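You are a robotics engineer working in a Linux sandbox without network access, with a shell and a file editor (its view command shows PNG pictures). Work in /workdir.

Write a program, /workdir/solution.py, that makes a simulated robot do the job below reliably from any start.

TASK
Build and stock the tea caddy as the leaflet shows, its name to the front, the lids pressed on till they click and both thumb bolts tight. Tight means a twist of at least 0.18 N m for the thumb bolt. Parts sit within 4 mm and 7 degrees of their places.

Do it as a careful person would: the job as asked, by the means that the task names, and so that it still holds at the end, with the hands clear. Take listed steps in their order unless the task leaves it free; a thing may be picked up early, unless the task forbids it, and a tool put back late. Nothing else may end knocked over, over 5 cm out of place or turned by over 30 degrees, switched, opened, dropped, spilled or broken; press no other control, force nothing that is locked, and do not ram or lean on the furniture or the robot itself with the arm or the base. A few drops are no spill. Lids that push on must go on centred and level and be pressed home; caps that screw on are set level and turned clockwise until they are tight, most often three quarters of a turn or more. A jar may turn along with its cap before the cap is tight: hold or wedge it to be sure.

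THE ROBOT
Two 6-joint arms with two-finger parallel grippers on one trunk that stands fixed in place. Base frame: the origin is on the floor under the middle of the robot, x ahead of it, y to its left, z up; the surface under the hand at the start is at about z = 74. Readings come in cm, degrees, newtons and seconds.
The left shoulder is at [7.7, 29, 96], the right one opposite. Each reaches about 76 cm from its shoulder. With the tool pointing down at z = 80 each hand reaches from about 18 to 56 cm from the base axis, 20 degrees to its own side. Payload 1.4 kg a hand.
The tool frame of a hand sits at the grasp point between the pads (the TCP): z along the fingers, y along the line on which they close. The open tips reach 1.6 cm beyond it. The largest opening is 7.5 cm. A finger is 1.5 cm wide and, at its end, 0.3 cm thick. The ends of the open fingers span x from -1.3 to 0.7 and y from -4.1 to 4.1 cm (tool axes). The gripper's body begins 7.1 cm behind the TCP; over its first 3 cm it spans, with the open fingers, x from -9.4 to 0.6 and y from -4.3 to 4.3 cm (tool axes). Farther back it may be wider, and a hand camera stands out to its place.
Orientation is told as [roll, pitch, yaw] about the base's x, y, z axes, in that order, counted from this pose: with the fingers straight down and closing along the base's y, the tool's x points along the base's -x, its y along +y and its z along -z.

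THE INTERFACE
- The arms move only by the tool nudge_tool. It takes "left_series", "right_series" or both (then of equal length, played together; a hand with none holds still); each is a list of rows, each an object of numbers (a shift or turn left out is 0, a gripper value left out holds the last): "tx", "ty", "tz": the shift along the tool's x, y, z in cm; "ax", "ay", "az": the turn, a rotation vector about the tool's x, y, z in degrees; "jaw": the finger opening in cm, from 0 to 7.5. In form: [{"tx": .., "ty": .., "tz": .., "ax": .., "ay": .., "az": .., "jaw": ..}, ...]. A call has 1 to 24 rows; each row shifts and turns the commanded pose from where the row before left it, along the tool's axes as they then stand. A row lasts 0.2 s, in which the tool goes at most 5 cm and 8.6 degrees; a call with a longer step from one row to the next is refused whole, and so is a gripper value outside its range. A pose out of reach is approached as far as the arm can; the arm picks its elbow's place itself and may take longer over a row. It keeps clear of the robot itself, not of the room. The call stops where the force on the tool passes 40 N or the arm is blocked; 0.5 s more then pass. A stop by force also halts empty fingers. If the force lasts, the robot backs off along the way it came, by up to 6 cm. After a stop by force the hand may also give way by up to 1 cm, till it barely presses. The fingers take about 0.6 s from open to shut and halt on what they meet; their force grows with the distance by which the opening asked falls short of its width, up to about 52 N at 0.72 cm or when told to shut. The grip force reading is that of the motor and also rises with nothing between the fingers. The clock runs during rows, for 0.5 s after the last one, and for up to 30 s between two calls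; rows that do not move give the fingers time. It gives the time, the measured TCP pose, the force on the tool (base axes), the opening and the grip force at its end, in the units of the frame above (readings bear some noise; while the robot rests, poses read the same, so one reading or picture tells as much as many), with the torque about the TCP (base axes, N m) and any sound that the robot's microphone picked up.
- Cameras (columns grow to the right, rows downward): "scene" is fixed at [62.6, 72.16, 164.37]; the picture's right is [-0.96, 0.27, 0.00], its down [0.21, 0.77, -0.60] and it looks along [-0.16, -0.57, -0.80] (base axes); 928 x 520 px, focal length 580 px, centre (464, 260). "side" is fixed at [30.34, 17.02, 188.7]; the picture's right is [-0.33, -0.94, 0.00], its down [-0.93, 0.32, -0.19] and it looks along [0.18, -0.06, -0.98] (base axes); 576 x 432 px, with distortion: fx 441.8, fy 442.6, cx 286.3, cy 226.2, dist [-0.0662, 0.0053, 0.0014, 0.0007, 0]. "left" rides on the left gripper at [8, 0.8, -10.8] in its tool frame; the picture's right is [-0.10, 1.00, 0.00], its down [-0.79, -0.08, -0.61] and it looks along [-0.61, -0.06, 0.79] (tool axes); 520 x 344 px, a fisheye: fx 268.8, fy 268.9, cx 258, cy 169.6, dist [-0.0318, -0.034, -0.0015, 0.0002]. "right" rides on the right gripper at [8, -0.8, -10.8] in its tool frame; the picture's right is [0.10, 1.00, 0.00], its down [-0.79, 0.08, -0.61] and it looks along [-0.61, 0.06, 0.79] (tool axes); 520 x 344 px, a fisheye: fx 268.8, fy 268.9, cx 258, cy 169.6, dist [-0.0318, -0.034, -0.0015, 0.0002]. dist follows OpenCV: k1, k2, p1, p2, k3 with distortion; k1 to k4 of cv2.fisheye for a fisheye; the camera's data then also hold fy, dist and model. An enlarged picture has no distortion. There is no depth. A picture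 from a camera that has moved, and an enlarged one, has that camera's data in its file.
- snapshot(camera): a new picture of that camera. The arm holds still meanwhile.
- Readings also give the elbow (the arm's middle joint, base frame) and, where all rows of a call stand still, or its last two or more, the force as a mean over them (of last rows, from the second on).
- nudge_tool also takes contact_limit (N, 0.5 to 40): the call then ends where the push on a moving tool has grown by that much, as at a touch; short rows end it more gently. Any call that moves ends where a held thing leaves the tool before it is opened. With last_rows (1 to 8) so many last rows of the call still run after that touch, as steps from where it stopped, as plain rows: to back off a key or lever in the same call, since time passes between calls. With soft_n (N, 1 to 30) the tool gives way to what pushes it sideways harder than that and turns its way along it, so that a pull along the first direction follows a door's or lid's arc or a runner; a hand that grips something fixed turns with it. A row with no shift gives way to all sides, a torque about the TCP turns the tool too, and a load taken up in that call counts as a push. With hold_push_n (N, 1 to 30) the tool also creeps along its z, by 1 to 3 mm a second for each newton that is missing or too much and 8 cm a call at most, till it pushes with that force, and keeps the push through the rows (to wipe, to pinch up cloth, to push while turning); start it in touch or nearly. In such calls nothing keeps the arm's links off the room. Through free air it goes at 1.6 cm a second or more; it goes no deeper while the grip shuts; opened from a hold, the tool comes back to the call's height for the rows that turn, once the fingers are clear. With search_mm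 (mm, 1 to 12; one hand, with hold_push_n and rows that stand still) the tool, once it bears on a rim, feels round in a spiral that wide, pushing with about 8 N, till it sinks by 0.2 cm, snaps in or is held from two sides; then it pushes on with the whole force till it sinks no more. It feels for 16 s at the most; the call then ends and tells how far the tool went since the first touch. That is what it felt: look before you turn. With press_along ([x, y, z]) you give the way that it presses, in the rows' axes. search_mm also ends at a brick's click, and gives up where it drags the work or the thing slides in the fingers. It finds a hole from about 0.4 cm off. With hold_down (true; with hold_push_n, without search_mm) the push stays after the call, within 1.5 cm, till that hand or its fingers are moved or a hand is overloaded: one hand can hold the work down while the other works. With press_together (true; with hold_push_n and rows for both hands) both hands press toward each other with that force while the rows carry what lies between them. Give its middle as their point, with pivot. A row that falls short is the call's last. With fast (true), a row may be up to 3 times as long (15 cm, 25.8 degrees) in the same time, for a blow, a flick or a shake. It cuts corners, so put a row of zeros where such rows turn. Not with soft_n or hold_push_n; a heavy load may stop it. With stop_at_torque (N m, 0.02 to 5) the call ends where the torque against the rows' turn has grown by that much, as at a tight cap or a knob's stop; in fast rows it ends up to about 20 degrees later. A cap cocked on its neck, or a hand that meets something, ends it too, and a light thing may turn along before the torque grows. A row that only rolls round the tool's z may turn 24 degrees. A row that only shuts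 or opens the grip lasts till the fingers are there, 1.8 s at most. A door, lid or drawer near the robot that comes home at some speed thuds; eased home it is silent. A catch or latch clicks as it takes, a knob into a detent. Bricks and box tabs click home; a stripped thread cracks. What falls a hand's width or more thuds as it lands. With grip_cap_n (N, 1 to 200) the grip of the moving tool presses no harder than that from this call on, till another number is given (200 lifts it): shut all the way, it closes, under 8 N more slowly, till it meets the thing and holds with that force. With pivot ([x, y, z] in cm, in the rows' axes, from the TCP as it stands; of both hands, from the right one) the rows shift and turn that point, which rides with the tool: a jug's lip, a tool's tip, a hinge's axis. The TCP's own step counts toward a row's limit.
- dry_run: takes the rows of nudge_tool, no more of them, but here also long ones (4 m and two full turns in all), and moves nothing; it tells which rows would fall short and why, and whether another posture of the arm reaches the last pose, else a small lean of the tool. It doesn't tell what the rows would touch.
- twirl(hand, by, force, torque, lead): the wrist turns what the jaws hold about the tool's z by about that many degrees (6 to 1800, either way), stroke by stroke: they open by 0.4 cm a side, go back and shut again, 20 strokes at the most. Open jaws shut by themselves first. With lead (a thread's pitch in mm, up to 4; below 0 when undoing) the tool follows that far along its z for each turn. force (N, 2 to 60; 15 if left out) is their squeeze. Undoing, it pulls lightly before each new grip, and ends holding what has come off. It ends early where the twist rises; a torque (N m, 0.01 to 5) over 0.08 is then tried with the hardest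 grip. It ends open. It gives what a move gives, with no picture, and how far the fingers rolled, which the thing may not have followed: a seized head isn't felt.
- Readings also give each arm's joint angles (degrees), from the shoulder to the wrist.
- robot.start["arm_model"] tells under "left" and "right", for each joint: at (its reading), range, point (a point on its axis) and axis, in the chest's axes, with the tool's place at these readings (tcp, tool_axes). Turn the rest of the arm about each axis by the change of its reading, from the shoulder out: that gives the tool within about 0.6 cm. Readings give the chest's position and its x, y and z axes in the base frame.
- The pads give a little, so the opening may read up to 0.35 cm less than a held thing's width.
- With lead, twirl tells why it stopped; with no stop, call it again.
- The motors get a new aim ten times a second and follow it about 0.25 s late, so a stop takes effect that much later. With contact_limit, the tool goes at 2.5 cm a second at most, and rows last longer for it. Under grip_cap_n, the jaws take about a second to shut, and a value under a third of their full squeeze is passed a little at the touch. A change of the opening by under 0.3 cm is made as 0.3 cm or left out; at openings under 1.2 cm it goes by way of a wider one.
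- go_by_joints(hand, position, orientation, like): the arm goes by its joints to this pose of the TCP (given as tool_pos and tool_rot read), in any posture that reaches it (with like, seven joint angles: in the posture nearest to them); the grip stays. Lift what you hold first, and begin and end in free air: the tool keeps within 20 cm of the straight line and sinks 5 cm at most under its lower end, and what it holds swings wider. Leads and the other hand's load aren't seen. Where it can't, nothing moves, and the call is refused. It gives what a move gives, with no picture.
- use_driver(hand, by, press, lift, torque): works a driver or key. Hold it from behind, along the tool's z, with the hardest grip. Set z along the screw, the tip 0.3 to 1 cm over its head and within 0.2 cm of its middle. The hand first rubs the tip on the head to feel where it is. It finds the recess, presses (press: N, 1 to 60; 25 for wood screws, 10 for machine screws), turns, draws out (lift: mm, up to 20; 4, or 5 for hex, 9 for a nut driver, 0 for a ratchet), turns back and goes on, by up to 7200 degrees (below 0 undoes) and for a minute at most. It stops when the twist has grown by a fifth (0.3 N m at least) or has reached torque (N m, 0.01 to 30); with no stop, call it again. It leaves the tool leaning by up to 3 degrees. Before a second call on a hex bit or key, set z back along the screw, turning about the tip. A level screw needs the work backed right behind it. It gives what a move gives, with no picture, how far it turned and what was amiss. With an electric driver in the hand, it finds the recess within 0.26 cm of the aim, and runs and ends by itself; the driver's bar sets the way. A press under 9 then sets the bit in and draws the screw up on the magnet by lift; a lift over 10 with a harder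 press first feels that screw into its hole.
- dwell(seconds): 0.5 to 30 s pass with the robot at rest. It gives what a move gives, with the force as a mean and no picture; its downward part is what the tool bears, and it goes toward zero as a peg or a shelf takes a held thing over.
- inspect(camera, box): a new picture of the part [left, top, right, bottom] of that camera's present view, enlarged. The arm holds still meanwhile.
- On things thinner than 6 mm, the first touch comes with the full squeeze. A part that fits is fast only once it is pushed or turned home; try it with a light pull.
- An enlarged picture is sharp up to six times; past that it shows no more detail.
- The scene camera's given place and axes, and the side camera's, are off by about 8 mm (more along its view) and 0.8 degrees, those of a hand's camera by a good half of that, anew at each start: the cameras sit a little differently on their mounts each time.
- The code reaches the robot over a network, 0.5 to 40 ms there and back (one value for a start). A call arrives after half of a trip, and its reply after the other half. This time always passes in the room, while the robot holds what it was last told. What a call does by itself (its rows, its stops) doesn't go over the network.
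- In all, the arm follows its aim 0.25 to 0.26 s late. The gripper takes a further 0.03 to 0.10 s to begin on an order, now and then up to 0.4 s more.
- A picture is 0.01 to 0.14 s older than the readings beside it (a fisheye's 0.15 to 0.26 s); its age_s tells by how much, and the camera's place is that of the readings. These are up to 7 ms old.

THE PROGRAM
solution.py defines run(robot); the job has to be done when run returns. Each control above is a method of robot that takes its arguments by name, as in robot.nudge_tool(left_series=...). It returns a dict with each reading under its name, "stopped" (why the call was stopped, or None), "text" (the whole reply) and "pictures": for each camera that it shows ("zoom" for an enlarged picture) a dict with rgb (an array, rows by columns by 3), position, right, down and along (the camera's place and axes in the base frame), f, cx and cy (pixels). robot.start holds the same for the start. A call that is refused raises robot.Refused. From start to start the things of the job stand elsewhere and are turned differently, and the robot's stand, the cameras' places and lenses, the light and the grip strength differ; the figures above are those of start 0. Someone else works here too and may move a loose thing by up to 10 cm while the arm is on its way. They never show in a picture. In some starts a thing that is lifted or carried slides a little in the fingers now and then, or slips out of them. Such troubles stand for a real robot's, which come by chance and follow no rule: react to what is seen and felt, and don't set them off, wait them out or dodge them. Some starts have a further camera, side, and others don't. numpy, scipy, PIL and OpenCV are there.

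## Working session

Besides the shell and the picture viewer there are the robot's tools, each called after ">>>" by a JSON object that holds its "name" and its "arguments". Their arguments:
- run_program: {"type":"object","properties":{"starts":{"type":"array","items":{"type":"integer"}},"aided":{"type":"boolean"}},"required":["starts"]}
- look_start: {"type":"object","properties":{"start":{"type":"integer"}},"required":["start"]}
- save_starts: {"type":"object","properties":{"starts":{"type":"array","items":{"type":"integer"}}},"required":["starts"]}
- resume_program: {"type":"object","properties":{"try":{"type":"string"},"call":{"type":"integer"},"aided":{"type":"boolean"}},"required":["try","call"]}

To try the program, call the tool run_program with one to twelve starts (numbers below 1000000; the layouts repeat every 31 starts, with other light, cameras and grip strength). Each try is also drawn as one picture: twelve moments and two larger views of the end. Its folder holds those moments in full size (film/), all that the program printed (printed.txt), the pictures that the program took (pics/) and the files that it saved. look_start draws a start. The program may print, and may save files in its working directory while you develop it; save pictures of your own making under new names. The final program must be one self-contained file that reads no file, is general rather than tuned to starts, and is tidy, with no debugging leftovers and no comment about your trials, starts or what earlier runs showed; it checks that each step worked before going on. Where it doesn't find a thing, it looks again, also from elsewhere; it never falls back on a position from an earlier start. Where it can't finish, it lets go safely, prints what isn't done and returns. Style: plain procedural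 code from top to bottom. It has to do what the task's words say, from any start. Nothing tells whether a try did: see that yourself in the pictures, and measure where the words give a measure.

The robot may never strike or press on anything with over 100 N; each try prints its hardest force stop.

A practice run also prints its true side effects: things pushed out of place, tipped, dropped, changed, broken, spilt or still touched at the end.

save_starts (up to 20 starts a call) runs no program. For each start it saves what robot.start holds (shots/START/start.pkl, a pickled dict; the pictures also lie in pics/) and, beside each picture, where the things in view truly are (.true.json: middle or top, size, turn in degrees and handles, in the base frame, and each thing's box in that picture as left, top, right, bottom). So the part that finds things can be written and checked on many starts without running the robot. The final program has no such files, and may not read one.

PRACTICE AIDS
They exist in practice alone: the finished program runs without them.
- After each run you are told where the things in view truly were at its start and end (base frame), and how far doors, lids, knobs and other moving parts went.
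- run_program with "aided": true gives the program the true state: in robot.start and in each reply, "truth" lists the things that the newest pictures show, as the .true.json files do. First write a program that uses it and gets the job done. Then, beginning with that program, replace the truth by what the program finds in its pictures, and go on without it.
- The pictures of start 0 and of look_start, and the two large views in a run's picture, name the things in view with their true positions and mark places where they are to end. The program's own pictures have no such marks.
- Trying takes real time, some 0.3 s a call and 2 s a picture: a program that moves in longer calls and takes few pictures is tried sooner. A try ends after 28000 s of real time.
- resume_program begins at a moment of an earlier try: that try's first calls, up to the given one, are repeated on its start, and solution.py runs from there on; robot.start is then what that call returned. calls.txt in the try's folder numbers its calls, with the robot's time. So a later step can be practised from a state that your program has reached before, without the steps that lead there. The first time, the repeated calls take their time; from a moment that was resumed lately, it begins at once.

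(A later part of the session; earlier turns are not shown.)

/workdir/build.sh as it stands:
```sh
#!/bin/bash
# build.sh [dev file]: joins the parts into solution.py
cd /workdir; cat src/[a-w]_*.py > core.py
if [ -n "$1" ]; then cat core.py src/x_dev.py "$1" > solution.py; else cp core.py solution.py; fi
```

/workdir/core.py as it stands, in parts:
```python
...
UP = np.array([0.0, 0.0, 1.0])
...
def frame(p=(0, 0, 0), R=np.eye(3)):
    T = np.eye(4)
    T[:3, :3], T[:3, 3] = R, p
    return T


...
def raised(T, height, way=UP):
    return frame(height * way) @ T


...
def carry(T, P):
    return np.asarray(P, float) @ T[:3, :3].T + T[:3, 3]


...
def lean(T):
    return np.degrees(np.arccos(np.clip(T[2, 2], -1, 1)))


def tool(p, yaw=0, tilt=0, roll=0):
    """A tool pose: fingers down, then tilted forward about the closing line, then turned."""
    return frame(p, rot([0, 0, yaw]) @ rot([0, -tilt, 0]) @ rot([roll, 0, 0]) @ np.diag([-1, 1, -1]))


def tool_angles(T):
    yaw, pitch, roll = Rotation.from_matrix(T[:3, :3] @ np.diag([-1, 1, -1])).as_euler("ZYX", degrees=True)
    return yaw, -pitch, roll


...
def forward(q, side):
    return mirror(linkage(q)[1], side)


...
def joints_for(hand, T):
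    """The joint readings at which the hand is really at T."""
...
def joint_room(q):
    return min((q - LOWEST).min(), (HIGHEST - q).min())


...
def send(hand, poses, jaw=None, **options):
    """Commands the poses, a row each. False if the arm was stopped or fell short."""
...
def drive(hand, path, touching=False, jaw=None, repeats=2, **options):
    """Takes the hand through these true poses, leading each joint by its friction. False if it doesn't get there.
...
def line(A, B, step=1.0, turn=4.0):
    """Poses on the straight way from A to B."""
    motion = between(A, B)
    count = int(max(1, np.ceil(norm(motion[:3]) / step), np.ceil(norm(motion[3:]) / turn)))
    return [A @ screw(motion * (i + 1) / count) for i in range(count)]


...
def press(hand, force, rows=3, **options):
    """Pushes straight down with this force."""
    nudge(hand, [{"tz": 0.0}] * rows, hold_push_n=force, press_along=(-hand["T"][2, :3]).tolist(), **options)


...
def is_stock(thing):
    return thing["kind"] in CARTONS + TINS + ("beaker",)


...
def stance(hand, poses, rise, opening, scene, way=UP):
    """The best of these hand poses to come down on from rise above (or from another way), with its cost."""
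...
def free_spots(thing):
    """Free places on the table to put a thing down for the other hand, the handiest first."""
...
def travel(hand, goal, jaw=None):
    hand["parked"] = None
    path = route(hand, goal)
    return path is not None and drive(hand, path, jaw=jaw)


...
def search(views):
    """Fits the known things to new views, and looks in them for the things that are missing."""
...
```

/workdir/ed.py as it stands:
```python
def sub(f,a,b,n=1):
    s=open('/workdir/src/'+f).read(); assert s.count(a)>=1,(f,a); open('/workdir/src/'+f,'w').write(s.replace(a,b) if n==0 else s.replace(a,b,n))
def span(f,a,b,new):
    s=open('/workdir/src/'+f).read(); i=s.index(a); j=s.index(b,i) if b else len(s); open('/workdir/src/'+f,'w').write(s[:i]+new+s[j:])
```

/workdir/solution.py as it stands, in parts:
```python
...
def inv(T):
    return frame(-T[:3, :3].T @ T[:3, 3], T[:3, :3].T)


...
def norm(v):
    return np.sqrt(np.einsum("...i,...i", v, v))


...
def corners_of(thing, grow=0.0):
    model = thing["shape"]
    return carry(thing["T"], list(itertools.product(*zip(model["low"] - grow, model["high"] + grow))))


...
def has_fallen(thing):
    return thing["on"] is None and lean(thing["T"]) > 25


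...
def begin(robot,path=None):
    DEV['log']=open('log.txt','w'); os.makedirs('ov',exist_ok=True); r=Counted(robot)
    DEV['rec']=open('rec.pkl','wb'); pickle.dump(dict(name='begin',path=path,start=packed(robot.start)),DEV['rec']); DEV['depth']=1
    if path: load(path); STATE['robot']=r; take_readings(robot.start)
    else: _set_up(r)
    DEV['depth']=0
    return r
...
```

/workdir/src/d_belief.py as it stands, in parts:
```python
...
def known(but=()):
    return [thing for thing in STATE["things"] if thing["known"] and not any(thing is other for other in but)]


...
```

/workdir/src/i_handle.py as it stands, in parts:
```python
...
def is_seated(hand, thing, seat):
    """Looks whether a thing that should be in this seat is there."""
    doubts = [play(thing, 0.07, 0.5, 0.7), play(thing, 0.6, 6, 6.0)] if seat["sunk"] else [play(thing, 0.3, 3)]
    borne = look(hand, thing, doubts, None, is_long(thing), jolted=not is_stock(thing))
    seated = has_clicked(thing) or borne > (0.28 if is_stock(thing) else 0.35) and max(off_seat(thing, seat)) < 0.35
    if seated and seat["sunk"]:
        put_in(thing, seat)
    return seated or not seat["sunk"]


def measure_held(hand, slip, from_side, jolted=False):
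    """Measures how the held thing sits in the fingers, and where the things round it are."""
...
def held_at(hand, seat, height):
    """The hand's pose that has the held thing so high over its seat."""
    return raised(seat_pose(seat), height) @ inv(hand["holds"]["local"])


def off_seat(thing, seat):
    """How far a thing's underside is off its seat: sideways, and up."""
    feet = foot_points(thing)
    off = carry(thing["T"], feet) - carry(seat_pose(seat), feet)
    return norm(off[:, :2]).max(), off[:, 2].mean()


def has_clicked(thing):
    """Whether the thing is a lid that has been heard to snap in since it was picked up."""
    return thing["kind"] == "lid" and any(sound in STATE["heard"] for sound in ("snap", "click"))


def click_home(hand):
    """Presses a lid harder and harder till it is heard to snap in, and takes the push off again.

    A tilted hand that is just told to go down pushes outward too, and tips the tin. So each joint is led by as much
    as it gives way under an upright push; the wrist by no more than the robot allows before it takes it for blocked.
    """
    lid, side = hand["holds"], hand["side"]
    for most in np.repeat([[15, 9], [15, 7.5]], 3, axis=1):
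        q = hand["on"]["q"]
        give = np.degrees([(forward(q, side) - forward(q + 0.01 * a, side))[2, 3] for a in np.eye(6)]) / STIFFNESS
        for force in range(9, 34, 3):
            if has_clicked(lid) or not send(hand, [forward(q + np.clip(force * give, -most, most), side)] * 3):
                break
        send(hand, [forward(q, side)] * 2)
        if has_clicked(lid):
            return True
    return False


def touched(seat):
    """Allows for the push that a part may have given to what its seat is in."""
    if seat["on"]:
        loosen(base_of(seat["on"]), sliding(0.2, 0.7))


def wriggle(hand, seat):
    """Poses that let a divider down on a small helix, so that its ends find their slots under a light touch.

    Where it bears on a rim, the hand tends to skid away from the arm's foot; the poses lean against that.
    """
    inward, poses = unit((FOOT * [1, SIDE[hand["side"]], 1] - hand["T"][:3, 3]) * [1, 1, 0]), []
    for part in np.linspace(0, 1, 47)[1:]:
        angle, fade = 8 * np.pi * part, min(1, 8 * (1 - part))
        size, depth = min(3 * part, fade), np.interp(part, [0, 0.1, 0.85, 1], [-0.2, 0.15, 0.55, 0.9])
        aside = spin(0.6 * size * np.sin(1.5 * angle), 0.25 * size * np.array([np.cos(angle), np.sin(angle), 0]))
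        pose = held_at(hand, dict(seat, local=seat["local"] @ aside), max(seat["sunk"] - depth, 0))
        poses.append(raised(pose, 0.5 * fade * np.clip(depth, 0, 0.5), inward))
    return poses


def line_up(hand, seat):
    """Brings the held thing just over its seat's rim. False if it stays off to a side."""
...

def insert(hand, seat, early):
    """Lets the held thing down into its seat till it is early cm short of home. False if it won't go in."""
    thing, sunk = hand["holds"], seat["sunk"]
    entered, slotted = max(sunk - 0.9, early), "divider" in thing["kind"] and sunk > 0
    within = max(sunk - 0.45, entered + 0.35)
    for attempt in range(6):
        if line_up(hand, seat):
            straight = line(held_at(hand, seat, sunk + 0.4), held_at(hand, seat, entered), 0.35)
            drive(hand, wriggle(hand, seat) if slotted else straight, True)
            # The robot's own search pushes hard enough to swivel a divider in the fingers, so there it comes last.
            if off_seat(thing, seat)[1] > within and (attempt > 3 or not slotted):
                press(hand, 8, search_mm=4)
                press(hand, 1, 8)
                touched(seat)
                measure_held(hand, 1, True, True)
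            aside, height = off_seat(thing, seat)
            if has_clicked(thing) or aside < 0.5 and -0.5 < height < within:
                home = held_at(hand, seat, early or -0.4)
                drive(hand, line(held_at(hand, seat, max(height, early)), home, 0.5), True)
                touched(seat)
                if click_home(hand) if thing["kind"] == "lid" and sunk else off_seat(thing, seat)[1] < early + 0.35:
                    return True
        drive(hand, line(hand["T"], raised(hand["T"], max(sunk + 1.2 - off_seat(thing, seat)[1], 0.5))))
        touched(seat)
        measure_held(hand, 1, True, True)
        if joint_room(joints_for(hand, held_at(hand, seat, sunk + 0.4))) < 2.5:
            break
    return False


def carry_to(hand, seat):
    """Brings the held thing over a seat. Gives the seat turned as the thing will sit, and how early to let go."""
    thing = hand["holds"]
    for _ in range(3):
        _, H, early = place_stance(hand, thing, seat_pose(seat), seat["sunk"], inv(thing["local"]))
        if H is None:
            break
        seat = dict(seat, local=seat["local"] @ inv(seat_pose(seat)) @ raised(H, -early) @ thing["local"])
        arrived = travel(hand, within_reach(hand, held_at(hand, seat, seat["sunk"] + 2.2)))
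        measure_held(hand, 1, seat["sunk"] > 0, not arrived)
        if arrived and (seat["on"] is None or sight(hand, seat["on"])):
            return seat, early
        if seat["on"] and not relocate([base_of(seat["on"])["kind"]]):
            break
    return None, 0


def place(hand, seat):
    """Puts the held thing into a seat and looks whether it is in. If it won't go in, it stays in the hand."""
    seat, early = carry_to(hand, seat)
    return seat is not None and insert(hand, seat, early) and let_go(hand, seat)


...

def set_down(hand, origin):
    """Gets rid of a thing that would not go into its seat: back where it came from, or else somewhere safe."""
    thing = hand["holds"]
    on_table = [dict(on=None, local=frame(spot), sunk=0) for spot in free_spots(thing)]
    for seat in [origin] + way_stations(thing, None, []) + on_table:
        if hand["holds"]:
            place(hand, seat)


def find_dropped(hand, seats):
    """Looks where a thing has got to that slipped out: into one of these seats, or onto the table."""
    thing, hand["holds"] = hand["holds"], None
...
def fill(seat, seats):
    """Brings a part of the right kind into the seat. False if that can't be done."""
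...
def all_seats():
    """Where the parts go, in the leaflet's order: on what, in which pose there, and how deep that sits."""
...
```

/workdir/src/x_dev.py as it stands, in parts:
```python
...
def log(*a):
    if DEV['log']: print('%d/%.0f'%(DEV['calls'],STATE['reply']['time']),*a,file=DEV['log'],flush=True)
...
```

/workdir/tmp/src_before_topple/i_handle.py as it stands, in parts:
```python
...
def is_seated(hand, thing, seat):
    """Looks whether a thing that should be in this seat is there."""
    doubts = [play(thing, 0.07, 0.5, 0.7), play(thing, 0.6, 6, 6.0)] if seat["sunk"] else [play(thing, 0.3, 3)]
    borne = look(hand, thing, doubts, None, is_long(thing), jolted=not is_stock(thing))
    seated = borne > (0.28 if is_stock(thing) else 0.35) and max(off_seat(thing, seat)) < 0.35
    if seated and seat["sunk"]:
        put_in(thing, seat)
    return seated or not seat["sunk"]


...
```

```bash
cd /workdir; for r in runs/034_start0 runs/034_start10 runs/034_start11 runs/034_start3 runs/039_start5 runs/039_start12 runs/039_start13 runs/039_start8; do echo $r; awk '/MARK 11/{f=1} /MARK 14/{f=0} f' $r/log.txt | grep -E "PLAN lid| T |search_mm|heard" | sed -E 's/dq \[[^]]*\] eq \[[^]]*\]//' | cut -c1-110 | head -26; done
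```

```text
runs/034_start0
602/1052 PLAN lid 0.8 left [ 0. 20.  0.] [-0.    0.    2.35] direct 1s
625/1082   drive l 3 T True  e [-0.04  0.09  0.13] F [ 3. -1.  1.] o 1.65
626/1084   drive l 2 T True  e [-0.02 -0.06  0.42] F [-0.  0.  3.] o 1.65
629/1087   TEXT nudge_tool heard: snap
635/1097 PLAN lid 0.9 left [15. 20.  0.] [-0.    0.    2.35] direct 1s
671/1141   drive l 3 T True  e [ 0.01 -0.07  0.12] F [ 1. -0.  2.] o 1.65
672/1142   drive l 2 T True  e [ 0.04 -0.16  0.5 ] F [0. 0. 3.] o 1.65
674/1144   TEXT nudge_tool heard: snap
680/1154 PLAN lid 1.4 left [75. 25.  0.] [-0.    0.    2.38] direct 0s
703/1187   drive l 3 T True  e [0.02 0.07 0.15] F [ 2. -0.  5.] o 1.65
704/1188   drive l 2 T True  e [0.02 0.07 0.53] F [ 1. -0.  5.] o 1.65
706/1190   TEXT nudge_tool heard: snap
runs/034_start10
531/762 PLAN lid 0.6 left [15. 15. -0.] [ 0.   -0.    2.31] direct 1s
554/794   drive l 3 T True  e [-0.02 -0.1   0.1 ] F [ 2. -0.  3.] o 1.64
555/795   drive l 1 T True  e [0.01 0.   0.45] F [ 1. -0.  6.] o 1.64
557/796   TEXT nudge_tool heard: snap
561/804 PLAN lid 0.7 left [30. 15.  0.] [ 0.   -0.    2.31] direct 0s
587/838   drive l 3 T True  e [ 0.13 -0.06  0.44] F [0. 0. 3.] o 1.64
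588/856   press 8 {'search_mm': 4} [-0.11  0.16 -0.54] [-3.1, 0.5, 8.9]
592/859   drive l 1 T True  e [0.02 0.01 0.38] F [-6.  1. 11.] o 1.64
594/861   TEXT nudge_tool heard: snap
599/869 PLAN lid 0.7 left [15. 15. -0.] [-0.   -0.    2.31] direct 0s
623/902   drive l 3 T True  e [0.04 0.05 0.  ] F [-3.  1.  3.] o 1.64
624/903   drive l 1 T True  e [0.03 0.   0.39] F [-1.  0.  3.] o 1.64
626/905   TEXT nudge_tool heard: snap
runs/034_start11
447/636 PLAN lid 0.8 left [-0. 10.  0.] [0.   0.   2.26] direct 1s
470/667   drive l 3 T True  e [ 0.14 -0.17  0.36] F [0. 2. 2.] o 1.64
471/684   press 8 {'search_mm': 4} [-0.17  0.04 -0.54] [-3.8, 1.9, 7.6]
475/687   drive l 1 T True  e [0.1  0.06 0.35] F [-6.  2. 10.] o 1.64
477/689   TEXT nudge_tool heard: snap
481/698 PLAN lid 1.1 left [-15.  15.   0.] [ 0.   -0.    2.31] direct 1s
504/729   drive l 3 T True  e [ 0.01 -0.    0.17] F [2. 0. 3.] o 1.64
505/730   drive l 2 T True  e [0.06 0.09 0.53] F [ 2. -1.  6.] o 1.64
508/734   TEXT nudge_tool heard: snap
514/745 PLAN lid 1.4 left [90. 20.  0.] [0.   0.   2.35] direct 0s
542/784   drive l 3 T True  e [0.1  0.05 0.39] F [ 0. -0.  1.] o 1.64
543/802   press 8 {'search_mm': 4} [ 0.09  0.12 -0.52] [-0.2, 0.2, 8.8]
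547/805   drive l 1 T True  e [ 0.13 -0.18  0.35] F [-4.  2. 10.] o 1.64
549/807   TEXT nudge_tool heard: snap
runs/034_start3
520/772 PLAN lid 1.0 left [ 0. 20. -0.] [-0.   -0.    2.35] direct 1s
553/817   drive l 4 T True  e [-0.    0.05  0.07] F [ 1. -1.  4.] o 1.64
554/818   drive l 1 T True  e [-0.05 -0.07  0.44] F [-0. -0.  4.] o 1.64
556/819   TEXT nudge_tool heard: snap
560/828 PLAN lid 1.2 right [60. 35. -0.] [ 0.   -0.    2.41] direct 1s
595/877   drive r 4 T True  e [0.04 0.08 0.33] F [-0. -0.  2.] o 1.64
596/878   drive r 2 T True  e [0.03 0.11 0.41] F [1. 0. 3.] o 1.64
646/937   drive r 3 T True  e [0.31 0.23 0.61] F [2. 1. 3.] o 1.64
647/954   press 8 {'search_mm': 4} [ 0.   -0.01 -0.24] [-1.1, -0.7, 9.8]
681/989   drive r 4 T True  e [-0.15 -0.12  0.65] F [-3. -3.  4.] o 1.64
682/1006   press 8 {'search_mm': 4} [-0.07  0.08 -0.18] [2.7, 0.6, 9.1]
708/1034   drive r 4 T True  e [0.05 0.18 0.86] F [1. 1. 6.] o 1.64
709/1051   press 8 {'search_mm': 4} [ 0.06 -0.22 -0.24] [1.6, 0.7, 8.6]
743/1086   drive r 3 T True  e [0.16 0.09 0.83] F [2. 1. 4.] o 1.64
744/1103   press 8 {'search_mm': 4} [-0.18  0.1  -0.31] [0.5, 0.3, 9.3]
829/1186   drive r 2 T True  e [0.18 0.31 1.11] F [-1. -1. 11.] o 1.64
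830/1202   press 8 {'search_mm': 4} [-0.03 -0.05 -0.07] [-1.0, -1.8, 8.8]
844/1215   drive r 2 T True  e [0.1  0.29 1.03] F [-1. -0. 16.] o 1.64
845/1232   press 8 {'search_mm': 4} [-0.22  0.12  0.11] [1.4, 1.8, 10.2]
859/1243   drive r 2 T True  e [0.07 0.27 1.02] F [-1. -2. 18.] o 1.64
860/1260   press 8 {'search_mm': 4} [-0.18  0.09  0.12] [0.6, 1.5, 10.4]
915/1312   drive r 2 T True  e [ 0.01 -0.1   1.26] F [-4. -2. 16.] o 1.64
916/1329   press 8 {'search_mm': 4} [-0.04 -0.11  0.07] [-0.7, 0.5, 9.2]
930/1342   drive r 2 T True  e [0.21 0.14 1.23] F [-5. -3. 37.] o 1.64
931/1358   press 8 {'search_mm': 4} [ 0.24 -0.01  0.45] [-1.6, 1.0, 8.6]
945/1372   drive r 2 T True  e [0.24 0.23 1.18] F [-6. -2. 37.] o 1.64
runs/039_start5
526/728 PLAN lid 0.7 left [ 0. 10.  0.] [-0.   -0.    2.26] direct 1s
555/761   drive l 3 T True  e [-0.02 -0.03  0.11] F [1. 1. 1.] o 1.65
556/762   drive l 2 T True  e [0.03 0.09 0.35] F [ 1. -0.  5.] o 1.65
562/768   TEXT nudge_tool heard: snap
566/773 PLAN lid 1.0 left [45. 10.  0.] [0.   0.   2.26] direct 1s
587/801   drive l 3 T True  e [-0.01 -0.07  0.32] F [1. 0. 1.] o 1.65
588/802   drive l 2 T True  e [0.03 0.07 0.41] F [ 2. -1.  4.] o 1.65
594/808   TEXT nudge_tool heard: snap
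598/813 PLAN lid 1.5 right [75. 45.  0.] [-0.    0.    2.42] direct 0s
626/856   drive r 3 T True  e [0.   0.03 0.31] F [-1. -0.  2.] o 1.64
627/857   drive r 2 T True  e [0.06 0.08 0.67] F [-2. -2.  5.] o 1.64
632/862   TEXT nudge_tool heard: snap
runs/039_start12
485/618 PLAN lid 0.4 left [ 0. 10. -0.] [ 0.   -0.    2.26] direct 1s
512/648   drive l 3 T True  e [ 0.04 -0.05  0.05] F [-0.  1.  2.] o 1.63
513/649   drive l 1 T True  e [ 0.05 -0.05  0.46] F [ 1. -0.  2.] o 1.63
518/654   TEXT nudge_tool heard: snap
522/658 PLAN lid 0.6 left [ 0. 10.  0.] [-0.    0.    2.26] direct 0s
559/698   drive l 3 T True  e [-0.06 -0.05  0.08] F [-0.  0.  3.] o 1.63
560/699   drive l 1 T True  e [0.07 0.13 0.47] F [ 2. -1.  6.] o 1.63
565/703   TEXT nudge_tool heard: snap
569/708 PLAN lid 1.8 right [105.  50.   0.] [ 0.   -0.    2.41] direct 0s
604/755   drive r 3 T True  e [0.07 0.03 0.16] F [ 0. -0.  1.] o 1.63
605/756   drive r 2 T True  e [ 0.13 -0.    0.52] F [-1. -0.  2.] o 1.63
610/761   TEXT nudge_tool heard: snap
runs/039_start13
639/851 PLAN lid 0.8 left [15. 20. -0.] [0.   0.   2.35] direct 1s
662/879   drive l 3 T True  e [0.18 0.12 0.4 ] F [-0.  0.  2.] o 1.63
663/896   press 8 {'search_mm': 4} [-0.06 -0.03 -0.48] [-3.8, 0.9, 9.1]
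668/901   drive l 1 T True  e [ 0.04 -0.11  0.41] F [-5.  1.  7.] o 1.63
671/903   TEXT nudge_tool heard: snap
677/910 PLAN lid 0.9 left [15. 20.  0.] [-0.   -0.    2.35] direct 0s
718/953   drive l 4 T True  e [ 0.19 -0.07  0.53] F [-0.  0.  4.] o 1.65
719/971   press 8 {'search_mm': 4} [ 0.3   0.4  -0.26] [-5.0, 0.8, 10.4]
744/991   drive l 3 T True  e [-0.06  0.07  0.07] F [1. 0. 6.] o 1.65
745/992   drive l 1 T True  e [-0.01  0.1   0.46] F [-3.  0.  4.] o 1.65
749/996   TEXT nudge_tool heard: snap
753/1000 PLAN lid 1.2 left [15. 25.  0.] [0.   0.   2.38] direct 0s
788/1040   drive l 3 T True  e [-0.02 -0.08 -0.01] F [ 0. -1.  2.] o 1.65
789/1041   drive l 1 T True  e [ 0.   -0.08  0.38] F [-2.  0.  2.] o 1.65
794/1046   TEXT nudge_tool heard: snap
runs/039_start8
554/735 PLAN lid 0.7 left [15. 15.  0.] [0.   0.   2.31] direct 1s
578/764   drive l 3 T True  e [-0.04  0.07 -0.01] F [ 2. -0.  3.] o 1.65
579/766   drive l 1 T True  e [-0.05  0.05  0.4 ] F [ 1. -0.  2.] o 1.65
584/770   TEXT nudge_tool heard: snap
588/775 PLAN lid 0.9 left [ 0. 20. -0.] [-0.   -0.    2.35] direct 1s
611/803   drive l 4 T True  e [-0.01  0.07  0.11] F [ 1. -1.  4.] o 1.65
612/804   drive l 2 T True  e [-0.03  0.08  0.45] F [1. 0. 6.] o 1.65
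617/809   TEXT nudge_tool heard: snap
621/814 PLAN lid 1.4 right [60. 40.  0.] [0.   0.   2.42] direct 0s
647/854   drive r 4 T True  e [0.3  0.34 0.7 ] F [0. 0. 2.] o 1.65
648/873   press 8 {'search_mm': 4} [ 0.79  0.4  -0.37] [0.7, 1.8, 8.4]
678/900   drive r 3 T True  e [0.22 0.2  0.7 ] F [-2. -1.  2.] o 1.65
679/920   press 8 {'search_mm': 4} [1.25 0.97 0.02] [0.2, -0.5, 0.4]
700/938   drive r 4 T True  e [0.25 0.12 0.7 ] F [-1.  0.  1.] o 1.65
701/956   press 8 {'search_mm': 4} [ 0.78  0.62 -0.27] [-0.7, 0.0, 1.7]
720/973   drive r 3 T True  e [0.3  0.13 0.7 ] F [-1. -1.  1.] o 1.65
721/992   press 8 {'search_mm': 4} [1.03 0.7  0.05] [0.4, 0.3, 0.4]
739/1007   drive r 3 T True  e [ 0.02 -0.04  0.1 ] F [0. 0. 0.] o 1.65
740/1008   drive r 2 T True  e [0.16 0.08 0.52] F [-4. -0.  2.] o 1.65
755/1023   drive r 3 T True  e [0.03 0.02 0.16] F [0. 1. 1.] o 1.65
756/1024   drive r 2 T True  e [ 0.21 -0.04  0.52] F [-1. -0.  3.] o 1.65
```

```bash
cd /workdir; cat src/b_shapes.py | head -150
```

```text
# ---------------------------------------------------------------- models of the parts

COLOUR = {
    "walnut": (0.49, 0.36, 0.29), "beech": (0.95, 0.78, 0.54), "slate": (0.42, 0.46, 0.53),
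    "gold": (0.55, 0.43, 0.16), "steel": (0.55, 0.53, 0.52), "hole": (0.12, 0.09, 0.08),
    "brass": (0.72, 0.56, 0.17), "shade": (0.35, 0.27, 0.13),
    "finger": (0.22, 0.23, 0.25), "knob": (0.44, 0.33, 0.24), "label": (1.15, 1.15, 1.1), "unknown": (np.nan,) * 3,
    "sugar": (1.16, 1.15, 1.15), "coffee": (0.54, 0.35, 0.23), "creamer": (0.35, 0.56, 0.94),
    "cocoa": (1.06, 0.62, 0.26), "black tea": (0.58, 0.5, 0.86), "green tea": (0.42, 0.68, 0.45),
    "camomile": (1.1, 0.9, 0.4), "beaker": (1.06, 0.5, 0.47), "inside": (0.42, 0.12, 0.1), "tea": (0.6, 0.6, 0.58),
}
CARTONS = ("sugar", "coffee", "creamer", "cocoa")
TINS = ("black tea", "green tea", "camomile")
FLOOR, RIM, PITCH, SOCKET, SOCKET_FLOOR, TRAY_WALL = 1.2, 4.0, 5.8, 14.2, 2.8, 6.1
TIN_HEIGHT, POST_HEIGHT, BAR_HEIGHT, BOLT_LENGTH = 7.4, 9.6, 2.0, 12.15
BAR_LEVEL, BAR_RECESS, THREAD_LEVEL, RACK_LEAN = 11.8, 0.6, 2.3, 21
# The holders that parts come in, the parts' places in them, and how deep they sit there.
HOLDERS = {
    "long divider": ("long rack", [frame((0, 0, 0.4))], 0.6),
    "short divider": ("short rack", [spin(90, (x, 0, 0.4)) for x in (-4.2, 0, 4.2)], 0.6),
    "post": ("stand", [frame((x, 0, 0.4)) for x in (-2.8, 2.8)], 2.6),
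    "bolt": ("stand", [frame((x, 5.5, 0.4)) for x in (-3, 3)], 9.6),
}
# How parts are turned from upright when they have fallen over.
LYING = {**{kind: [(0, 90, 0)] for kind in TINS + ("beaker", "post")}, "bolt": [(0, 85.4, 0)],
         **{kind: [(90, 0, 0)] for kind in ("long divider", "short divider", "bar")}, "lid": [(0, 138, 0), (0, 180, 0)]}
# Sections of a finger from its tip back: z, the two edges in x, and the thickness.
FINGER = ((1.65, -0.58, 0.53, 0.29), (0.3, -1.8, 0.67, 0.43), (-1.2, -2.75, 0.67, 0.7), (-3.2, -4.0, 0.72, 1.47),
          (-6.3, -8.5, 0.85, 2.5))


def block(x0, x1, y0, y1, z0, z1, colour, edges=True):
    low, high = np.sort([[x0, x1], [y0, y1], [z0, z1]]).T
    corners = np.array(list(itertools.product(*zip(low, high))), float)
    lines = [corners[[i, i | b]] for i in range(8) for b in (1, 2, 4) if edges and not i & b]
    return dict(normals=np.r_[np.eye(3), -np.eye(3)], limits=np.r_[high, -low], radius=0, colour=colour,
                lines=lines, rounds=[], corners=corners)


def drum(radius, z0, z1, colour, x=0, y=0, edges=True):
    corners = np.array(list(itertools.product((x - radius, x + radius), (y - radius, y + radius), (z0, z1))))
    return dict(normals=np.array([UP, -UP]), limits=np.array([z1, -z0]), radius=radius, centre=np.array([x, y]),
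                colour=colour, lines=[], rounds=[(x, y, radius, z0, z1)] if edges else [], corners=corners)


def wedge(corners, colour, lines=()):
    corners = np.array(corners, float)
    planes = np.unique(ConvexHull(corners).equations.round(6), axis=0)
    return dict(normals=planes[:, :3], limits=-planes[:, 3], radius=0, colour=colour,
                lines=[corners[list(line)] for line in lines], rounds=[], corners=corners)


def shape(solids, symmetry=180):
    """Convex solids in one frame; symmetry is the turn about z after which it looks the same (0 if round)."""
    corners = np.vstack([s["corners"] for s in solids])
    low, high = corners.min(0), corners.max(0)
    return dict(solids=solids, low=low, high=high, middle=(low + high) / 2, symmetry=symmetry,
                lines=np.array([line for s in solids for line in s["lines"]]).reshape(-1, 2, 3),
                rounds=[r for s in solids for r in s["rounds"]])


def tray_shape():
    solids = [block(-11.85, 11.85, -6.05, 6.05, 0, FLOOR, "walnut", False)]
    near, far = SOCKET - 1.14, SOCKET + 1.14
    for i in (-1, 1):
        solids += [block(-11.85, 11.85, i * 6.05, i * 6.65, 0, RIM, "walnut"),
                   block(i * 11.85, i * near, -6.65, 6.65, 0, RIM, "walnut"),
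                   block(i * far, i * 16.5, -6.65, 6.65, 0, RIM, "walnut"),
                   block(i * near, i * far, -1.14, 1.14, 0, SOCKET_FLOOR, "walnut"),
                   drum(0.33, SOCKET_FLOOR, SOCKET_FLOOR + 0.01, "hole", i * SOCKET)]
        for j in (-1, 1):
            solids += [block(i * near, i * far, j * 1.14, j * 6.65, 0, RIM, "walnut"),
                       block(i * 11.35, i * 11.85, j * 0.32, j * 6.05, FLOOR, RIM, "walnut"),
                       block(i * 0.32, i * (PITCH - 0.32), j * 5.55, j * 6.05, FLOOR, RIM, "walnut"),
                       block(i * (PITCH + 0.32), i * 11.85, j * 5.55, j * 6.05, FLOOR, RIM, "walnut")]
    return shape(solids)


def part_shapes():
    teeth = [(i * a, i * b) for i in (-1, 1) for a, b in ((0.3, PITCH - 0.3), (PITCH + 0.3, 11.8))]
    shapes = {
        "tray": tray_shape(),
        "long divider": shape([block(-11.8, 11.8, -0.25, 0.25, 0, 1.4, "beech")]
                              + [block(a, b, -0.25, 0.25, 1.4, 2.8, "beech") for a, b in teeth]),
        "short divider": shape([block(-6, 6, -0.25, 0.25, 1.4, 2.8, "beech")]
                               + [block(i * 0.3, i * 6, -0.25, 0.25, 0, 1.4, "beech") for i in (-1, 1)]),
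        "long rack": shape([block(-12.45, 12.45, -1.6, 1.6, 0, 1, "slate")]),
        "short rack": shape([block(-6, 6, -6.8, 6.8, 0, 1, "slate")]),
        "stand": shape([block(-4.75, 4.75, y0, y1, 0, top, "slate")
                        for y0, y1, top in ((-2.5, 2, 3), (2, 4, 1), (4, 7, 10))], 360),
        "post": shape([block(-1.1, 1.1, -1.1, 1.1, 0, POST_HEIGHT, "beech"),
                       drum(0.34, POST_HEIGHT, POST_HEIGHT + 0.01, "hole")], 90),
        "bar": shape([block(-16.2, 16.2, -1.7, 1.7, 0, BAR_HEIGHT, "walnut")]
                     + [drum(0.35, BAR_HEIGHT, BAR_HEIGHT + 0.01, "hole", i * SOCKET) for i in (-1, 1)]),
        "bolt": shape([drum(1.28, BOLT_LENGTH + 0.4, BOLT_LENGTH + 1.43, "gold"),
                       drum(0.78, BOLT_LENGTH, BOLT_LENGTH + 0.4, "gold"), drum(0.25, 0, BOLT_LENGTH, "steel")], 0),
        "lid": shape([drum(2.35, 0.9, 1.1, "gold", edges=False), drum(2.55, 0.65, 0.9, "brass"),
                      drum(0.9, 1.1, 2.4, "knob"), drum(2.15, 0, 0.65, "shade"),
                      drum(2.1, -0.01, 0, "brass", edges=False)], 0),
        "beaker": shape([drum(2.55, 0, TIN_HEIGHT, "beaker"), drum(2.2, TIN_HEIGHT, TIN_HEIGHT + 0.01, "inside")], 0),
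    }
    for kind in CARTONS:
        shapes[kind] = shape([block(-2.55, 2.55, -2.55, 2.55, 0, 4.6, kind)], 90)
    for kind in TINS:
        shapes[kind] = shape([drum(2.55, 0, TIN_HEIGHT, kind), drum(2.56, 4.5, 6.15, "label"),
                              drum(2.25, TIN_HEIGHT, TIN_HEIGHT + 0.01, "tea", edges=False)], 0)
    return shapes


def finger_section(section, opening, sign, grow=0.0):
    z, back, front, thick = section
    inner, z = opening / 2 - min(grow, 0.05), z + grow
    return [(x, sign * (inner + y), z) for x, y in ((back - grow, 0), (front + grow, 0),
                                                    (front + grow, thick + 2 * grow), (back - grow, 0.3 + 2 * grow))]


def finger_shape(opening):
    sides, tip = [(i, i + 4) for i in range(4)], [(i, (i + 1) % 4) for i in range(4)]
    return shape([wedge(finger_section(a, opening, sign) + finger_section(b, opening, sign), "finger",
                        sides + (tip if a is FINGER[0] else []))
                  for sign in (-1, 1) for a, b in zip(FINGER[:3], FINGER[1:])])


def gripper_shape(opening):
    """The gripper, a little oversize, as something that hides other things."""
    solids = [wedge(finger_section(a, opening, sign, 0.12) + finger_section(b, opening, sign, 0.12), "unknown")
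              for sign in (-1, 1) for a, b in ((FINGER[0], FINGER[2]), (FINGER[2], FINGER[4]))]
    return shape(solids + [block(-9.8, 1.2, -5, 5, -10.3, -5.9, "unknown", False),
                           block(-10, -0.6, -3.8, 3.8, -20, -10.3, "unknown", False),
                           block(6, 10, -2.8, 2.8, -13.5, -8.8, "unknown", False),
                           block(-1, 6, -1.4, 1.4, -13.5, -11.2, "unknown", False)])


SHAPES = part_shapes()
# The plate of the robot's stand, which overhangs the table's edge.
PLATE = dict(T=np.eye(4), shape=shape([block(-8, 16.5, -43, 43, 81.5, 85.7, "unknown", False)]))
LINKS = [shape([drum(radius, -radius, length + radius, "unknown", edges=False)])
         for radius, length in ((5.5, UPPER_ARM), (4.5, FOREARM), (4.5, WRIST))]
```

```bash
cd /workdir; cat > tmp/srch.py <<'E'
import sys,re
for r in sys.argv[1:]:
    L=open(r+'/log.txt').read().split('\n'); plan=''; out=[]
    for i,l in enumerate(L):
        if ' PLAN ' in l:
            m=re.search(r'PLAN (.*?) [\d.]+ (left|right) \[(.*?)\]',l); plan=(m.group(1),m.group(3).split()[1]) if m else ''
        if 'search_mm' in l and 'press' in l and plan and plan[0]!='lid':
            nxt=[x for x in L[i+1:i+12] if 'drive' in x][0]
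            out.append('%s t%s %s %s'%(plan[0],plan[1],re.search(r'\} (\[.*?\])',l).group(1),'OK' if ' T ' in nxt else 'no'))
    print(r); print('\n'.join('   '+o for o in out[:14]))
E
python3 tmp/srch.py runs/034_start0 runs/034_start10 runs/034_start11 runs/034_start3 runs/039_start5 runs/039_start12 runs/039_start13 runs/039_start8
```

```text
runs/034_start0
   camomile t25. [ 0.04  0.31 -2.88] OK
   post t20. [ 0.08  0.08 -0.98] OK
   post t30. [-0.12  0.13 -0.11] no
runs/034_start10
   short divider t30. [ 0.12  0.37 -0.72] OK
   cocoa t30. [-0.26  0.04 -2.16] OK
   black tea t50. [-0.17  0.16 -2.98] OK
   beaker t20. [-0.05 -0.16 -2.53] OK
   bolt t45. [-0.04 -0.22 -7.5 ] OK
runs/034_start11
   post t50. [ 0.29  0.16 -1.15] OK
   post t15. [-0.04  0.01 -0.93] OK
runs/034_start3

runs/039_start5
   sugar t25. [ 0.22  0.   -0.31] no
   post t45. [-0.19  0.14 -0.96] OK
runs/039_start12
   post t45. [-0.17  0.27 -0.95] OK
runs/039_start13
   cocoa t25. [ 0.02  0.13 -2.61] OK
   post t65. [-0.05 -0.04 -1.06] OK
runs/039_start8
```

```bash
cd /workdir; cat > tmp/p.py <<'E'
from ed import *
f='src/i_handle.py'
sub(f,'''    for most in np.repeat([[15, 9], [15, 7.5]], 3, axis=1):''','''    for most in np.repeat([[15, 9], [15, 7.5], [15, 5.5]], 3, axis=1):''')
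sub(f,'''        for force in range(9, 34, 3):''','''        for force in range(6, 34, 3):''')
sub(f,'''        send(hand, [forward(q, side)] * 2)
        if has_clicked(lid):
            return True
    return False
''','''        send(hand, [forward(q, side)] * 2)
        if has_clicked(lid):
            break
''')
sub(f,'''    """Poses that let a divider down on a small helix, so that its ends find their slots under a light touch.
''','''    """Poses that let the held thing down on a small helix, so that it finds its way in under a light touch.
''')
span(f,'def insert(','def carry_to(','''def insert(hand, seat, early):
    """Lets the held thing down into its seat till it is early cm short of home. False if it won't go in."""
    thing, sunk = hand["holds"], seat["sunk"]
    entered, lid = max(sunk - 0.9, early), thing["kind"] == "lid" and sunk > 0
    within = max(sunk - 0.45, entered + 0.35)
    # The robot's own search would swivel a divider in the fingers, or a lid in a tilted hand, so there it comes last.
    gently = "divider" in thing["kind"] and sunk > 0 or lid and tool_angles(hand["T"])[1] > 27
    for attempt in range(6):
        if line_up(hand, seat):
            straight = line(held_at(hand, seat, sunk + 0.4), held_at(hand, seat, entered), 0.35)
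            drive(hand, wriggle(hand, seat) if gently and not (lid and attempt % 2) else straight, True)
            if off_seat(thing, seat)[1] > within and (attempt > 3 or not gently):
                press(hand, 8, search_mm=4)
                press(hand, 1, 8)
                touched(seat)
                measure_held(hand, 1, True, True)
            aside, height = off_seat(thing, seat)
            if has_clicked(thing) or aside < 0.5 and -0.5 < height < within:
                home = held_at(hand, seat, early or -0.4)
                drive(hand, line(held_at(hand, seat, max(height, early)), home, 0.5), True)
                touched(seat)
                if lid:
                    click_home(hand)
                if lid or off_seat(thing, seat)[1] < early + 0.35:
                    return True
        drive(hand, line(hand["T"], raised(hand["T"], max(sunk + 1.2 - off_seat(thing, seat)[1], 0.5))))
        touched(seat)
        measure_held(hand, 1, True, True)
        if joint_room(joints_for(hand, held_at(hand, seat, sunk + 0.4))) < 2.5:
            break
    return False


''')
sub(f,'''    seated = has_clicked(thing) or borne > (0.28 if is_stock(thing) else 0.35) and max(off_seat(thing, seat)) < 0.35
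''','''    seated = borne > (0.28 if is_stock(thing) else 0.35) and max(off_seat(thing, seat)) < 0.35
    seated = has_clicked(thing) if thing["kind"] == "lid" else seated
''')
sub(f,'''        if hand["holds"]:
            place(hand, seat)

''','''        if hand["holds"]:
            place(hand, seat)
    if hand["holds"] and lower_anyhow(hand):
        find_dropped(hand, [])

''')
sub(f,'''def set_down(''','''def lower_anyhow(hand):
    """Lowers a thing that hangs aslant in the fingers till it touches a free place. False if none is reached."""
    thing = hand["holds"]
    corners = carry(thing["local"], thing["shape"]["solids"][0]["corners"].tolist() + [0 * UP])
    tilts = sorted(range(-20, 50, 10), key=lambda tilt: lean(tool(UP, 0, tilt) @ thing["local"]))
    for tilt, spot in itertools.product(tilts, free_spots(thing)):
        turned = [tool(0 * UP, yaw, tilt) for yaw in range(-90, 91, 30)]
        poses = [frame(spot - np.r_[carry(T, corners).mean(0)[:2], carry(T, corners)[:, 2].min()]) @ T for T in turned]
        H = stance(hand, poses, 3, 7.5, known([thing]))[1]
        if H is not None and travel(hand, raised(H, 2)):
            return drive(hand, line(hand["T"], H, 0.5), True)
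    return False


def set_down(''')
E
PYTHONPATH=. python3 tmp/p.py; cat src/d_belief.py | sed -n 1,150p
```

```text
# ---------------------------------------------------------------- the filter: where everything is, and how surely

ARM_DOUBT = np.r_[[2.5] * 6, 0, [1.0] * 4, 0, [0.7] * 3, [0.7] * 3, [0.08] * 3, [0.5] * 3]
VIEW_DOUBT = np.array([0.3, 0.3, 0.3, 0.5, 0.5, 0.5])
HAND_DOUBT = np.array([0.1, 0.1, 0.1, 0.22, 0.22, 0.22])
LOOK_DOUBT = np.array([0.1, 0.1, 0.1, 0.35, 0.35, 0.35])


def new_body(kind, local, on=None, size=6, **more):
    """Adds something with a pose to the filter. It rides on another body, or stands in the room."""
    first = len(STATE["drift"])
    STATE["cov"], STATE["drift"] = np.pad(STATE["cov"], (0, size)), np.pad(STATE["drift"], (0, size))
    body = dict(kind=kind, local=local, on=on, rows=slice(first, first + size), **more)
    STATE["bodies"].append(body)
    refresh()
    return body


def refresh():
    """Works out each body's pose in the room, and how that moves with the filter's numbers."""
    done = set()

    def update(body):
        if id(body) in done:
            return
        done.add(id(body))
        parent = body["on"]
        if parent:
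            update(parent)
        if "errors" in body:
            body["local"] = true_pose(body["side"], body["q"], body["errors"])
        body["T"] = parent["T"] @ body["local"] if parent else body["local"]
        body["moves"] = parent["moves"].copy() if parent else np.zeros((6, len(STATE["drift"])))
        body["moves"][:, body["rows"]] = adjoint(body["T"]) @ body.get("effects", np.eye(6))

    for body in STATE["bodies"]:
        update(body)


def loosen(body, doubt, about=None):
    """Adds doubt about a body's pose: shifts and turns in the axes of the pose about (its own if left out)."""
    A = np.diag(doubt) if about is None else adjoint(inv(body["T"]) @ about) * doubt
    STATE["cov"][body["rows"], body["rows"]] += A @ A.T


def put(body, T, on, doubt, about=None):
    """Forgets what was known of a body and sets it anew."""
    body["on"], body["local"] = on, inv(on["T"]) @ T if on else T
    STATE["cov"][body["rows"]] = 0
    STATE["cov"][:, body["rows"]] = 0
    refresh()
    loosen(body, doubt, about)


def sliding(shift, turn):
    """The doubt about something that stands on a level surface."""
    return np.array([shift, shift, 0, 0, 0, turn])


def advance(step):
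    for body in STATE["bodies"]:
        if "errors" in body:
            body["errors"] = body["errors"] + step[body["rows"]]
        else:
            body["local"] = body["local"] @ screw(step[body["rows"]])
    STATE["drift"] = STATE["drift"] + step
    refresh()


def remember():
    return STATE["cov"].copy(), STATE["drift"], [dict(body) for body in STATE["bodies"]]


def recall(memory):
    STATE["cov"], STATE["drift"] = memory[0].copy(), memory[1]
    for body, copy in zip(STATE["bodies"], memory[2]):
        body.update(copy)


def seek(views, things, scene):
    """Tries poses of the things (as one piece) in the views, as far as the doubt goes, and takes the best."""
    shown = [(view, edges(view, things, scene)) for view in views]
    shown = [(view, thinned(found, 160)) for view, found in shown if len(found["uv"]) >= 10]
    if not shown:
        return
    points = [edge_points(things, found) for _, found in shown]
    middle = points[0].mean(0)
    link = adjoint(frame(-middle)) @ (things[0]["moves"] - shown[0][0]["camera"]["moves"])
    values, axes = np.linalg.eigh(link @ STATE["cov"] @ link.T)
    sigmas = np.sqrt(np.maximum(values, 1e-10))
    random = np.random.default_rng(0)

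    def placings(P, X):
        motion = (X * sigmas) @ axes.T
        turned = (P - middle) @ Rotation.from_rotvec(motion[:, 3:], degrees=True).as_matrix().transpose(0, 2, 1)
        return turned + middle + motion[:, None, :3]

    reach = [norm(np.median(norm(project(view, placings(P, np.eye(6))) - project(view, P)), axis=1))
             for (view, _), P in zip(shown, points)]
    if max(reach) < 2:
        return
    X, width = 1.25 * random.normal(size=(2500, 6)), 0.5
    for _ in range(5):
        score = np.mean([agreement(view, found, placings(P, X), int(np.clip(round(0.5 * width * pixels), 1, 6)))
                         for (view, found), P, pixels in zip(shown, points, reach)], axis=0)
        best = X[np.argsort(0.006 * (X ** 2).sum(1) - score)[:25]]
        X = np.vstack([best, np.repeat(best, 24, axis=0) + 0.6 * width * random.normal(size=(600, 6))])
        width *= 0.62
    advance(STATE["cov"] @ link.T @ axes @ (best[0] / sigmas))


def fit(views, things, scene, spans=(6, 4, 3)):
    """Brings the models' edges onto the pictures' and updates the filter.

    Gives for each view and thing the weight of the edges that were borne out, and of all that should show: of all
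    edges, and of those that tell the thing's place along its own x.
    """
    size = len(STATE["drift"])
    tally, information = np.zeros((2, len(views), len(things), 2)), np.zeros((size, size))
    for span in spans:
        matched = []
        for number, view in enumerate(views):
            found = edges(view, things, scene)
            if len(found["uv"]):
                matched.append((number, view, found, *match(view, found, span)))
        for _ in range(3):
            information, pull = np.zeros((size, size)), np.zeros(size)
            for number, view, found, offset, sure in matched:
                P, normal, who = edge_points(things, found), found["normal"], found["who"]
                uv = project(view, P)
                miss = offset - ((uv - found["uv"]) * normal).sum(1)
                slope = np.stack([((project(view, P + 0.01 * a) - uv) * normal).sum(1) * 100 for a in np.eye(3)], 1)
                noise = np.hypot(0.5, 0.025 * norm(slope))
                weight = found["weight"] * sure / (2 * noise) ** 2
                weight = weight / (1 + (miss / np.maximum(1.3 * noise, span / 3)) ** 2) ** 2
                rows = np.c_[slope, np.radians(np.cross(P, slope))]
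                for i in np.unique(who):
                    mine, link = who == i, things[i]["moves"] - view["camera"]["moves"]
                    information += link.T @ (rows[mine].T @ (rows[mine] * weight[mine, None])) @ link
                    pull += link.T @ (rows[mine].T @ (weight * miss)[mine])
                borne = found["weight"] * sure * (np.abs(miss) < 2.2 * noise)
                endwise = (unit(slope) * np.array([thing["T"][:3, 0] for thing in things])[who]).sum(1) ** 2
                tally[:, number] = [np.c_[np.bincount(who, w, len(things)), np.bincount(who, w * endwise, len(things))]
                                    for w in (borne, found["weight"])]
            gain = np.linalg.solve(np.eye(size) + STATE["cov"] @ information, STATE["cov"])
            advance(gain @ (pull + information @ STATE["drift"]) - STATE["drift"])
    if information.any():
        STATE["cov"] = (gain + gain.T) / 2
    STATE["drift"] = np.zeros(size)
    return tallyTraceback (most recent call last):
  File "/workdir/tmp/p.py", line 3, in <module>
    sub(f,'''    for most in np.repeat([[15, 9], [15, 7.5]], 3, axis=1):''','''    for most in np.repeat([[15, 9], [15, 7.5], [15, 5.5]], 3, axis=1):''')
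    ~~~^^^^^^^^^^^^^^^^^^^^^^^^^^^^^^^^^^^^^^^^^^^^^^^^^^^^^^^^^^^^^^^^^^^^^^^^^^^^^^^^^^^^^^^^^^^^^^^^^^^^^^^^^^^^^^^^^^^^^^^^^^^^^^^^^^^^^^^^^^^^^^^^^^
  File "/workdir/ed.py", line 2, in sub
    s=open('/workdir/src/'+f).read(); assert s.count(a)>=1,(f,a); open('/workdir/src/'+f,'w').write(s.replace(a,b) if n==0 else s.replace(a,b,n))
      ~~~~^^^^^^^^^^^^^^^^^^^
FileNotFoundError: [Errno 2] No such file or directory: '/workdir/src/src/i_handle.py'
```

```bash
cd /workdir; sed -i "s#f='src/i_handle.py'#f='i_handle.py'#" tmp/p.py; python3 - <<'E'
s=open('/workdir/tmp/p.py').read()
s=s.replace('''    corners = carry(thing["local"], thing["shape"]["solids"][0]["corners"].tolist() + [0 * UP])
''','''    corners = carry(inv(hand["T"]), corners_of(thing))
''')
s+='''
sub(f,"""    standing = [thing for thing in things if not has_fallen(thing)]
""","""    things = [thing for thing in things if norm((thing["T"] - end[0])[:3, 3]) < 3] or things
    standing = [thing for thing in things if not has_fallen(thing)]
""")
'''
open('/workdir/tmp/p.py','w').write(s)
E
PYTHONPATH=. python3 tmp/p.py; cat ed.py; cat > e9.py <<'E'
def run(robot):
    begin(robot,'/workdir/runs/039_start8/state_13.pkl'); seats=all_seats()
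    for k in (14,): print(k,seats[k]['kind'],fill(seats[k],seats),flush=True)
E
./build.sh e9.py; python3 -c "import ast;ast.parse(open('solution.py').read())"; grep -n "def corners_of" -A8 src/*.py
```

```text
def sub(f,a,b,n=1):
    s=open('/workdir/src/'+f).read(); assert s.count(a)>=1,(f,a); open('/workdir/src/'+f,'w').write(s.replace(a,b) if n==0 else s.replace(a,b,n))
def span(f,a,b,new):
    s=open('/workdir/src/'+f).read(); i=s.index(a); j=s.index(b,i) if b else len(s); open('/workdir/src/'+f,'w').write(s[:i]+new+s[j:])
src/f_find.py:28:def corners_of(thing, grow=0.0):
src/f_find.py-29-    model = thing["shape"]
src/f_find.py-30-    return carry(thing["T"], list(itertools.product(*zip(model["low"] - grow, model["high"] + grow))))
src/f_find.py-31-
src/f_find.py-32-
src/f_find.py-33-def middle_of(thing):
src/f_find.py-34-    return carry(thing["T"], thing["shape"]["middle"])
src/f_find.py-35-
src/f_find.py-36-
```

>>> {"name": "resume_program", "arguments": {"try": "039_start8", "call": 621, "aided": true}}

```text
start 8: the program ran to its end; ended at 887 s after 49 calls; force stops 0; side effects: none; picture: runs/040_start8/film.png
truly, at the start (base frame, cm): tea caddy middle [52.3, 4.5, 76.0], turned -90.0 degrees; long divider middle [40.5, 1.7, 75.8], turned -96.0 degrees; short divider middle [57.8, -16.6, 75.8], turned -92.0 degrees; short divider middle [57.6, -20.8, 75.8], turned -92.0 degrees; short divider middle [57.4, -25.0, 75.8], turned -92.0 degrees; sugar carton middle [48.2, -37.7, 76.3], turned -103.0 degrees; coffee carton middle [57.2, -47.3, 76.3], turned 30.0 degrees; creamer carton middle [33.7, -21.8, 76.3], turned -102.0 degrees; cocoa carton middle [42.1, -19.4, 76.3], turned -23.0 degrees; black tea tin middle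 [41.5, 45.7, 77.7], turned 63.0 degrees; green tea tin middle [68.5, 40.0, 77.7], turned -113.0 degrees; camomile tin middle [51.1, 46.5, 77.7], turned -104.0 degrees; spoon beaker middle [64.7, 22.0, 77.7], turned -66.0 degrees; handle post middle [56.6, -31.7, 79.2], turned -86.0 degrees; handle post middle [57.0, -37.3, 79.2], turned -86.0 degrees; handle bar middle [33.4, 3.0, 75.0], turned -87.0 degrees
truly, at the end (base frame, cm): tea caddy middle [52.3, 4.5, 76.0], turned -90.0 degrees; long divider middle [52.3, 4.5, 76.6], turned -90.0 degrees; short divider middle [52.3, -1.4, 76.6], turned -90.0 degrees; short divider middle [52.3, 10.3, 76.6], turned -90.0 degrees; short divider middle [52.3, 4.5, 76.6], turned -90.0 degrees; sugar carton middle [49.5, 13.1, 77.5], turned -90.0 degrees; coffee carton middle [49.4, 7.3, 77.5], turned 90.0 degrees; creamer carton middle [49.4, 1.5, 77.5], turned -90.0 degrees; cocoa carton middle [49.5, -4.2, 77.5], turned 90.0 degrees; black tea tin middle [55.2, 13.2, 78.9], turned 19.0 degrees; green tea tin middle [55.1, 7.5, 78.9], turned 157.0 degrees; camomile tin middle [55.1, 1.6, 78.9], turned 174.0 degrees; spoon beaker middle [55.2, -4.4, 78.9], turned -126.0 degrees; handle post middle [56.6, -31.7, 79.2], turned -86.0 degrees; handle post middle [57.0, -37.3, 79.2], turned -86.0 degrees; handle bar middle [33.4, 3.0, 75.0], turned -87.0 degrees
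14 lid True
```

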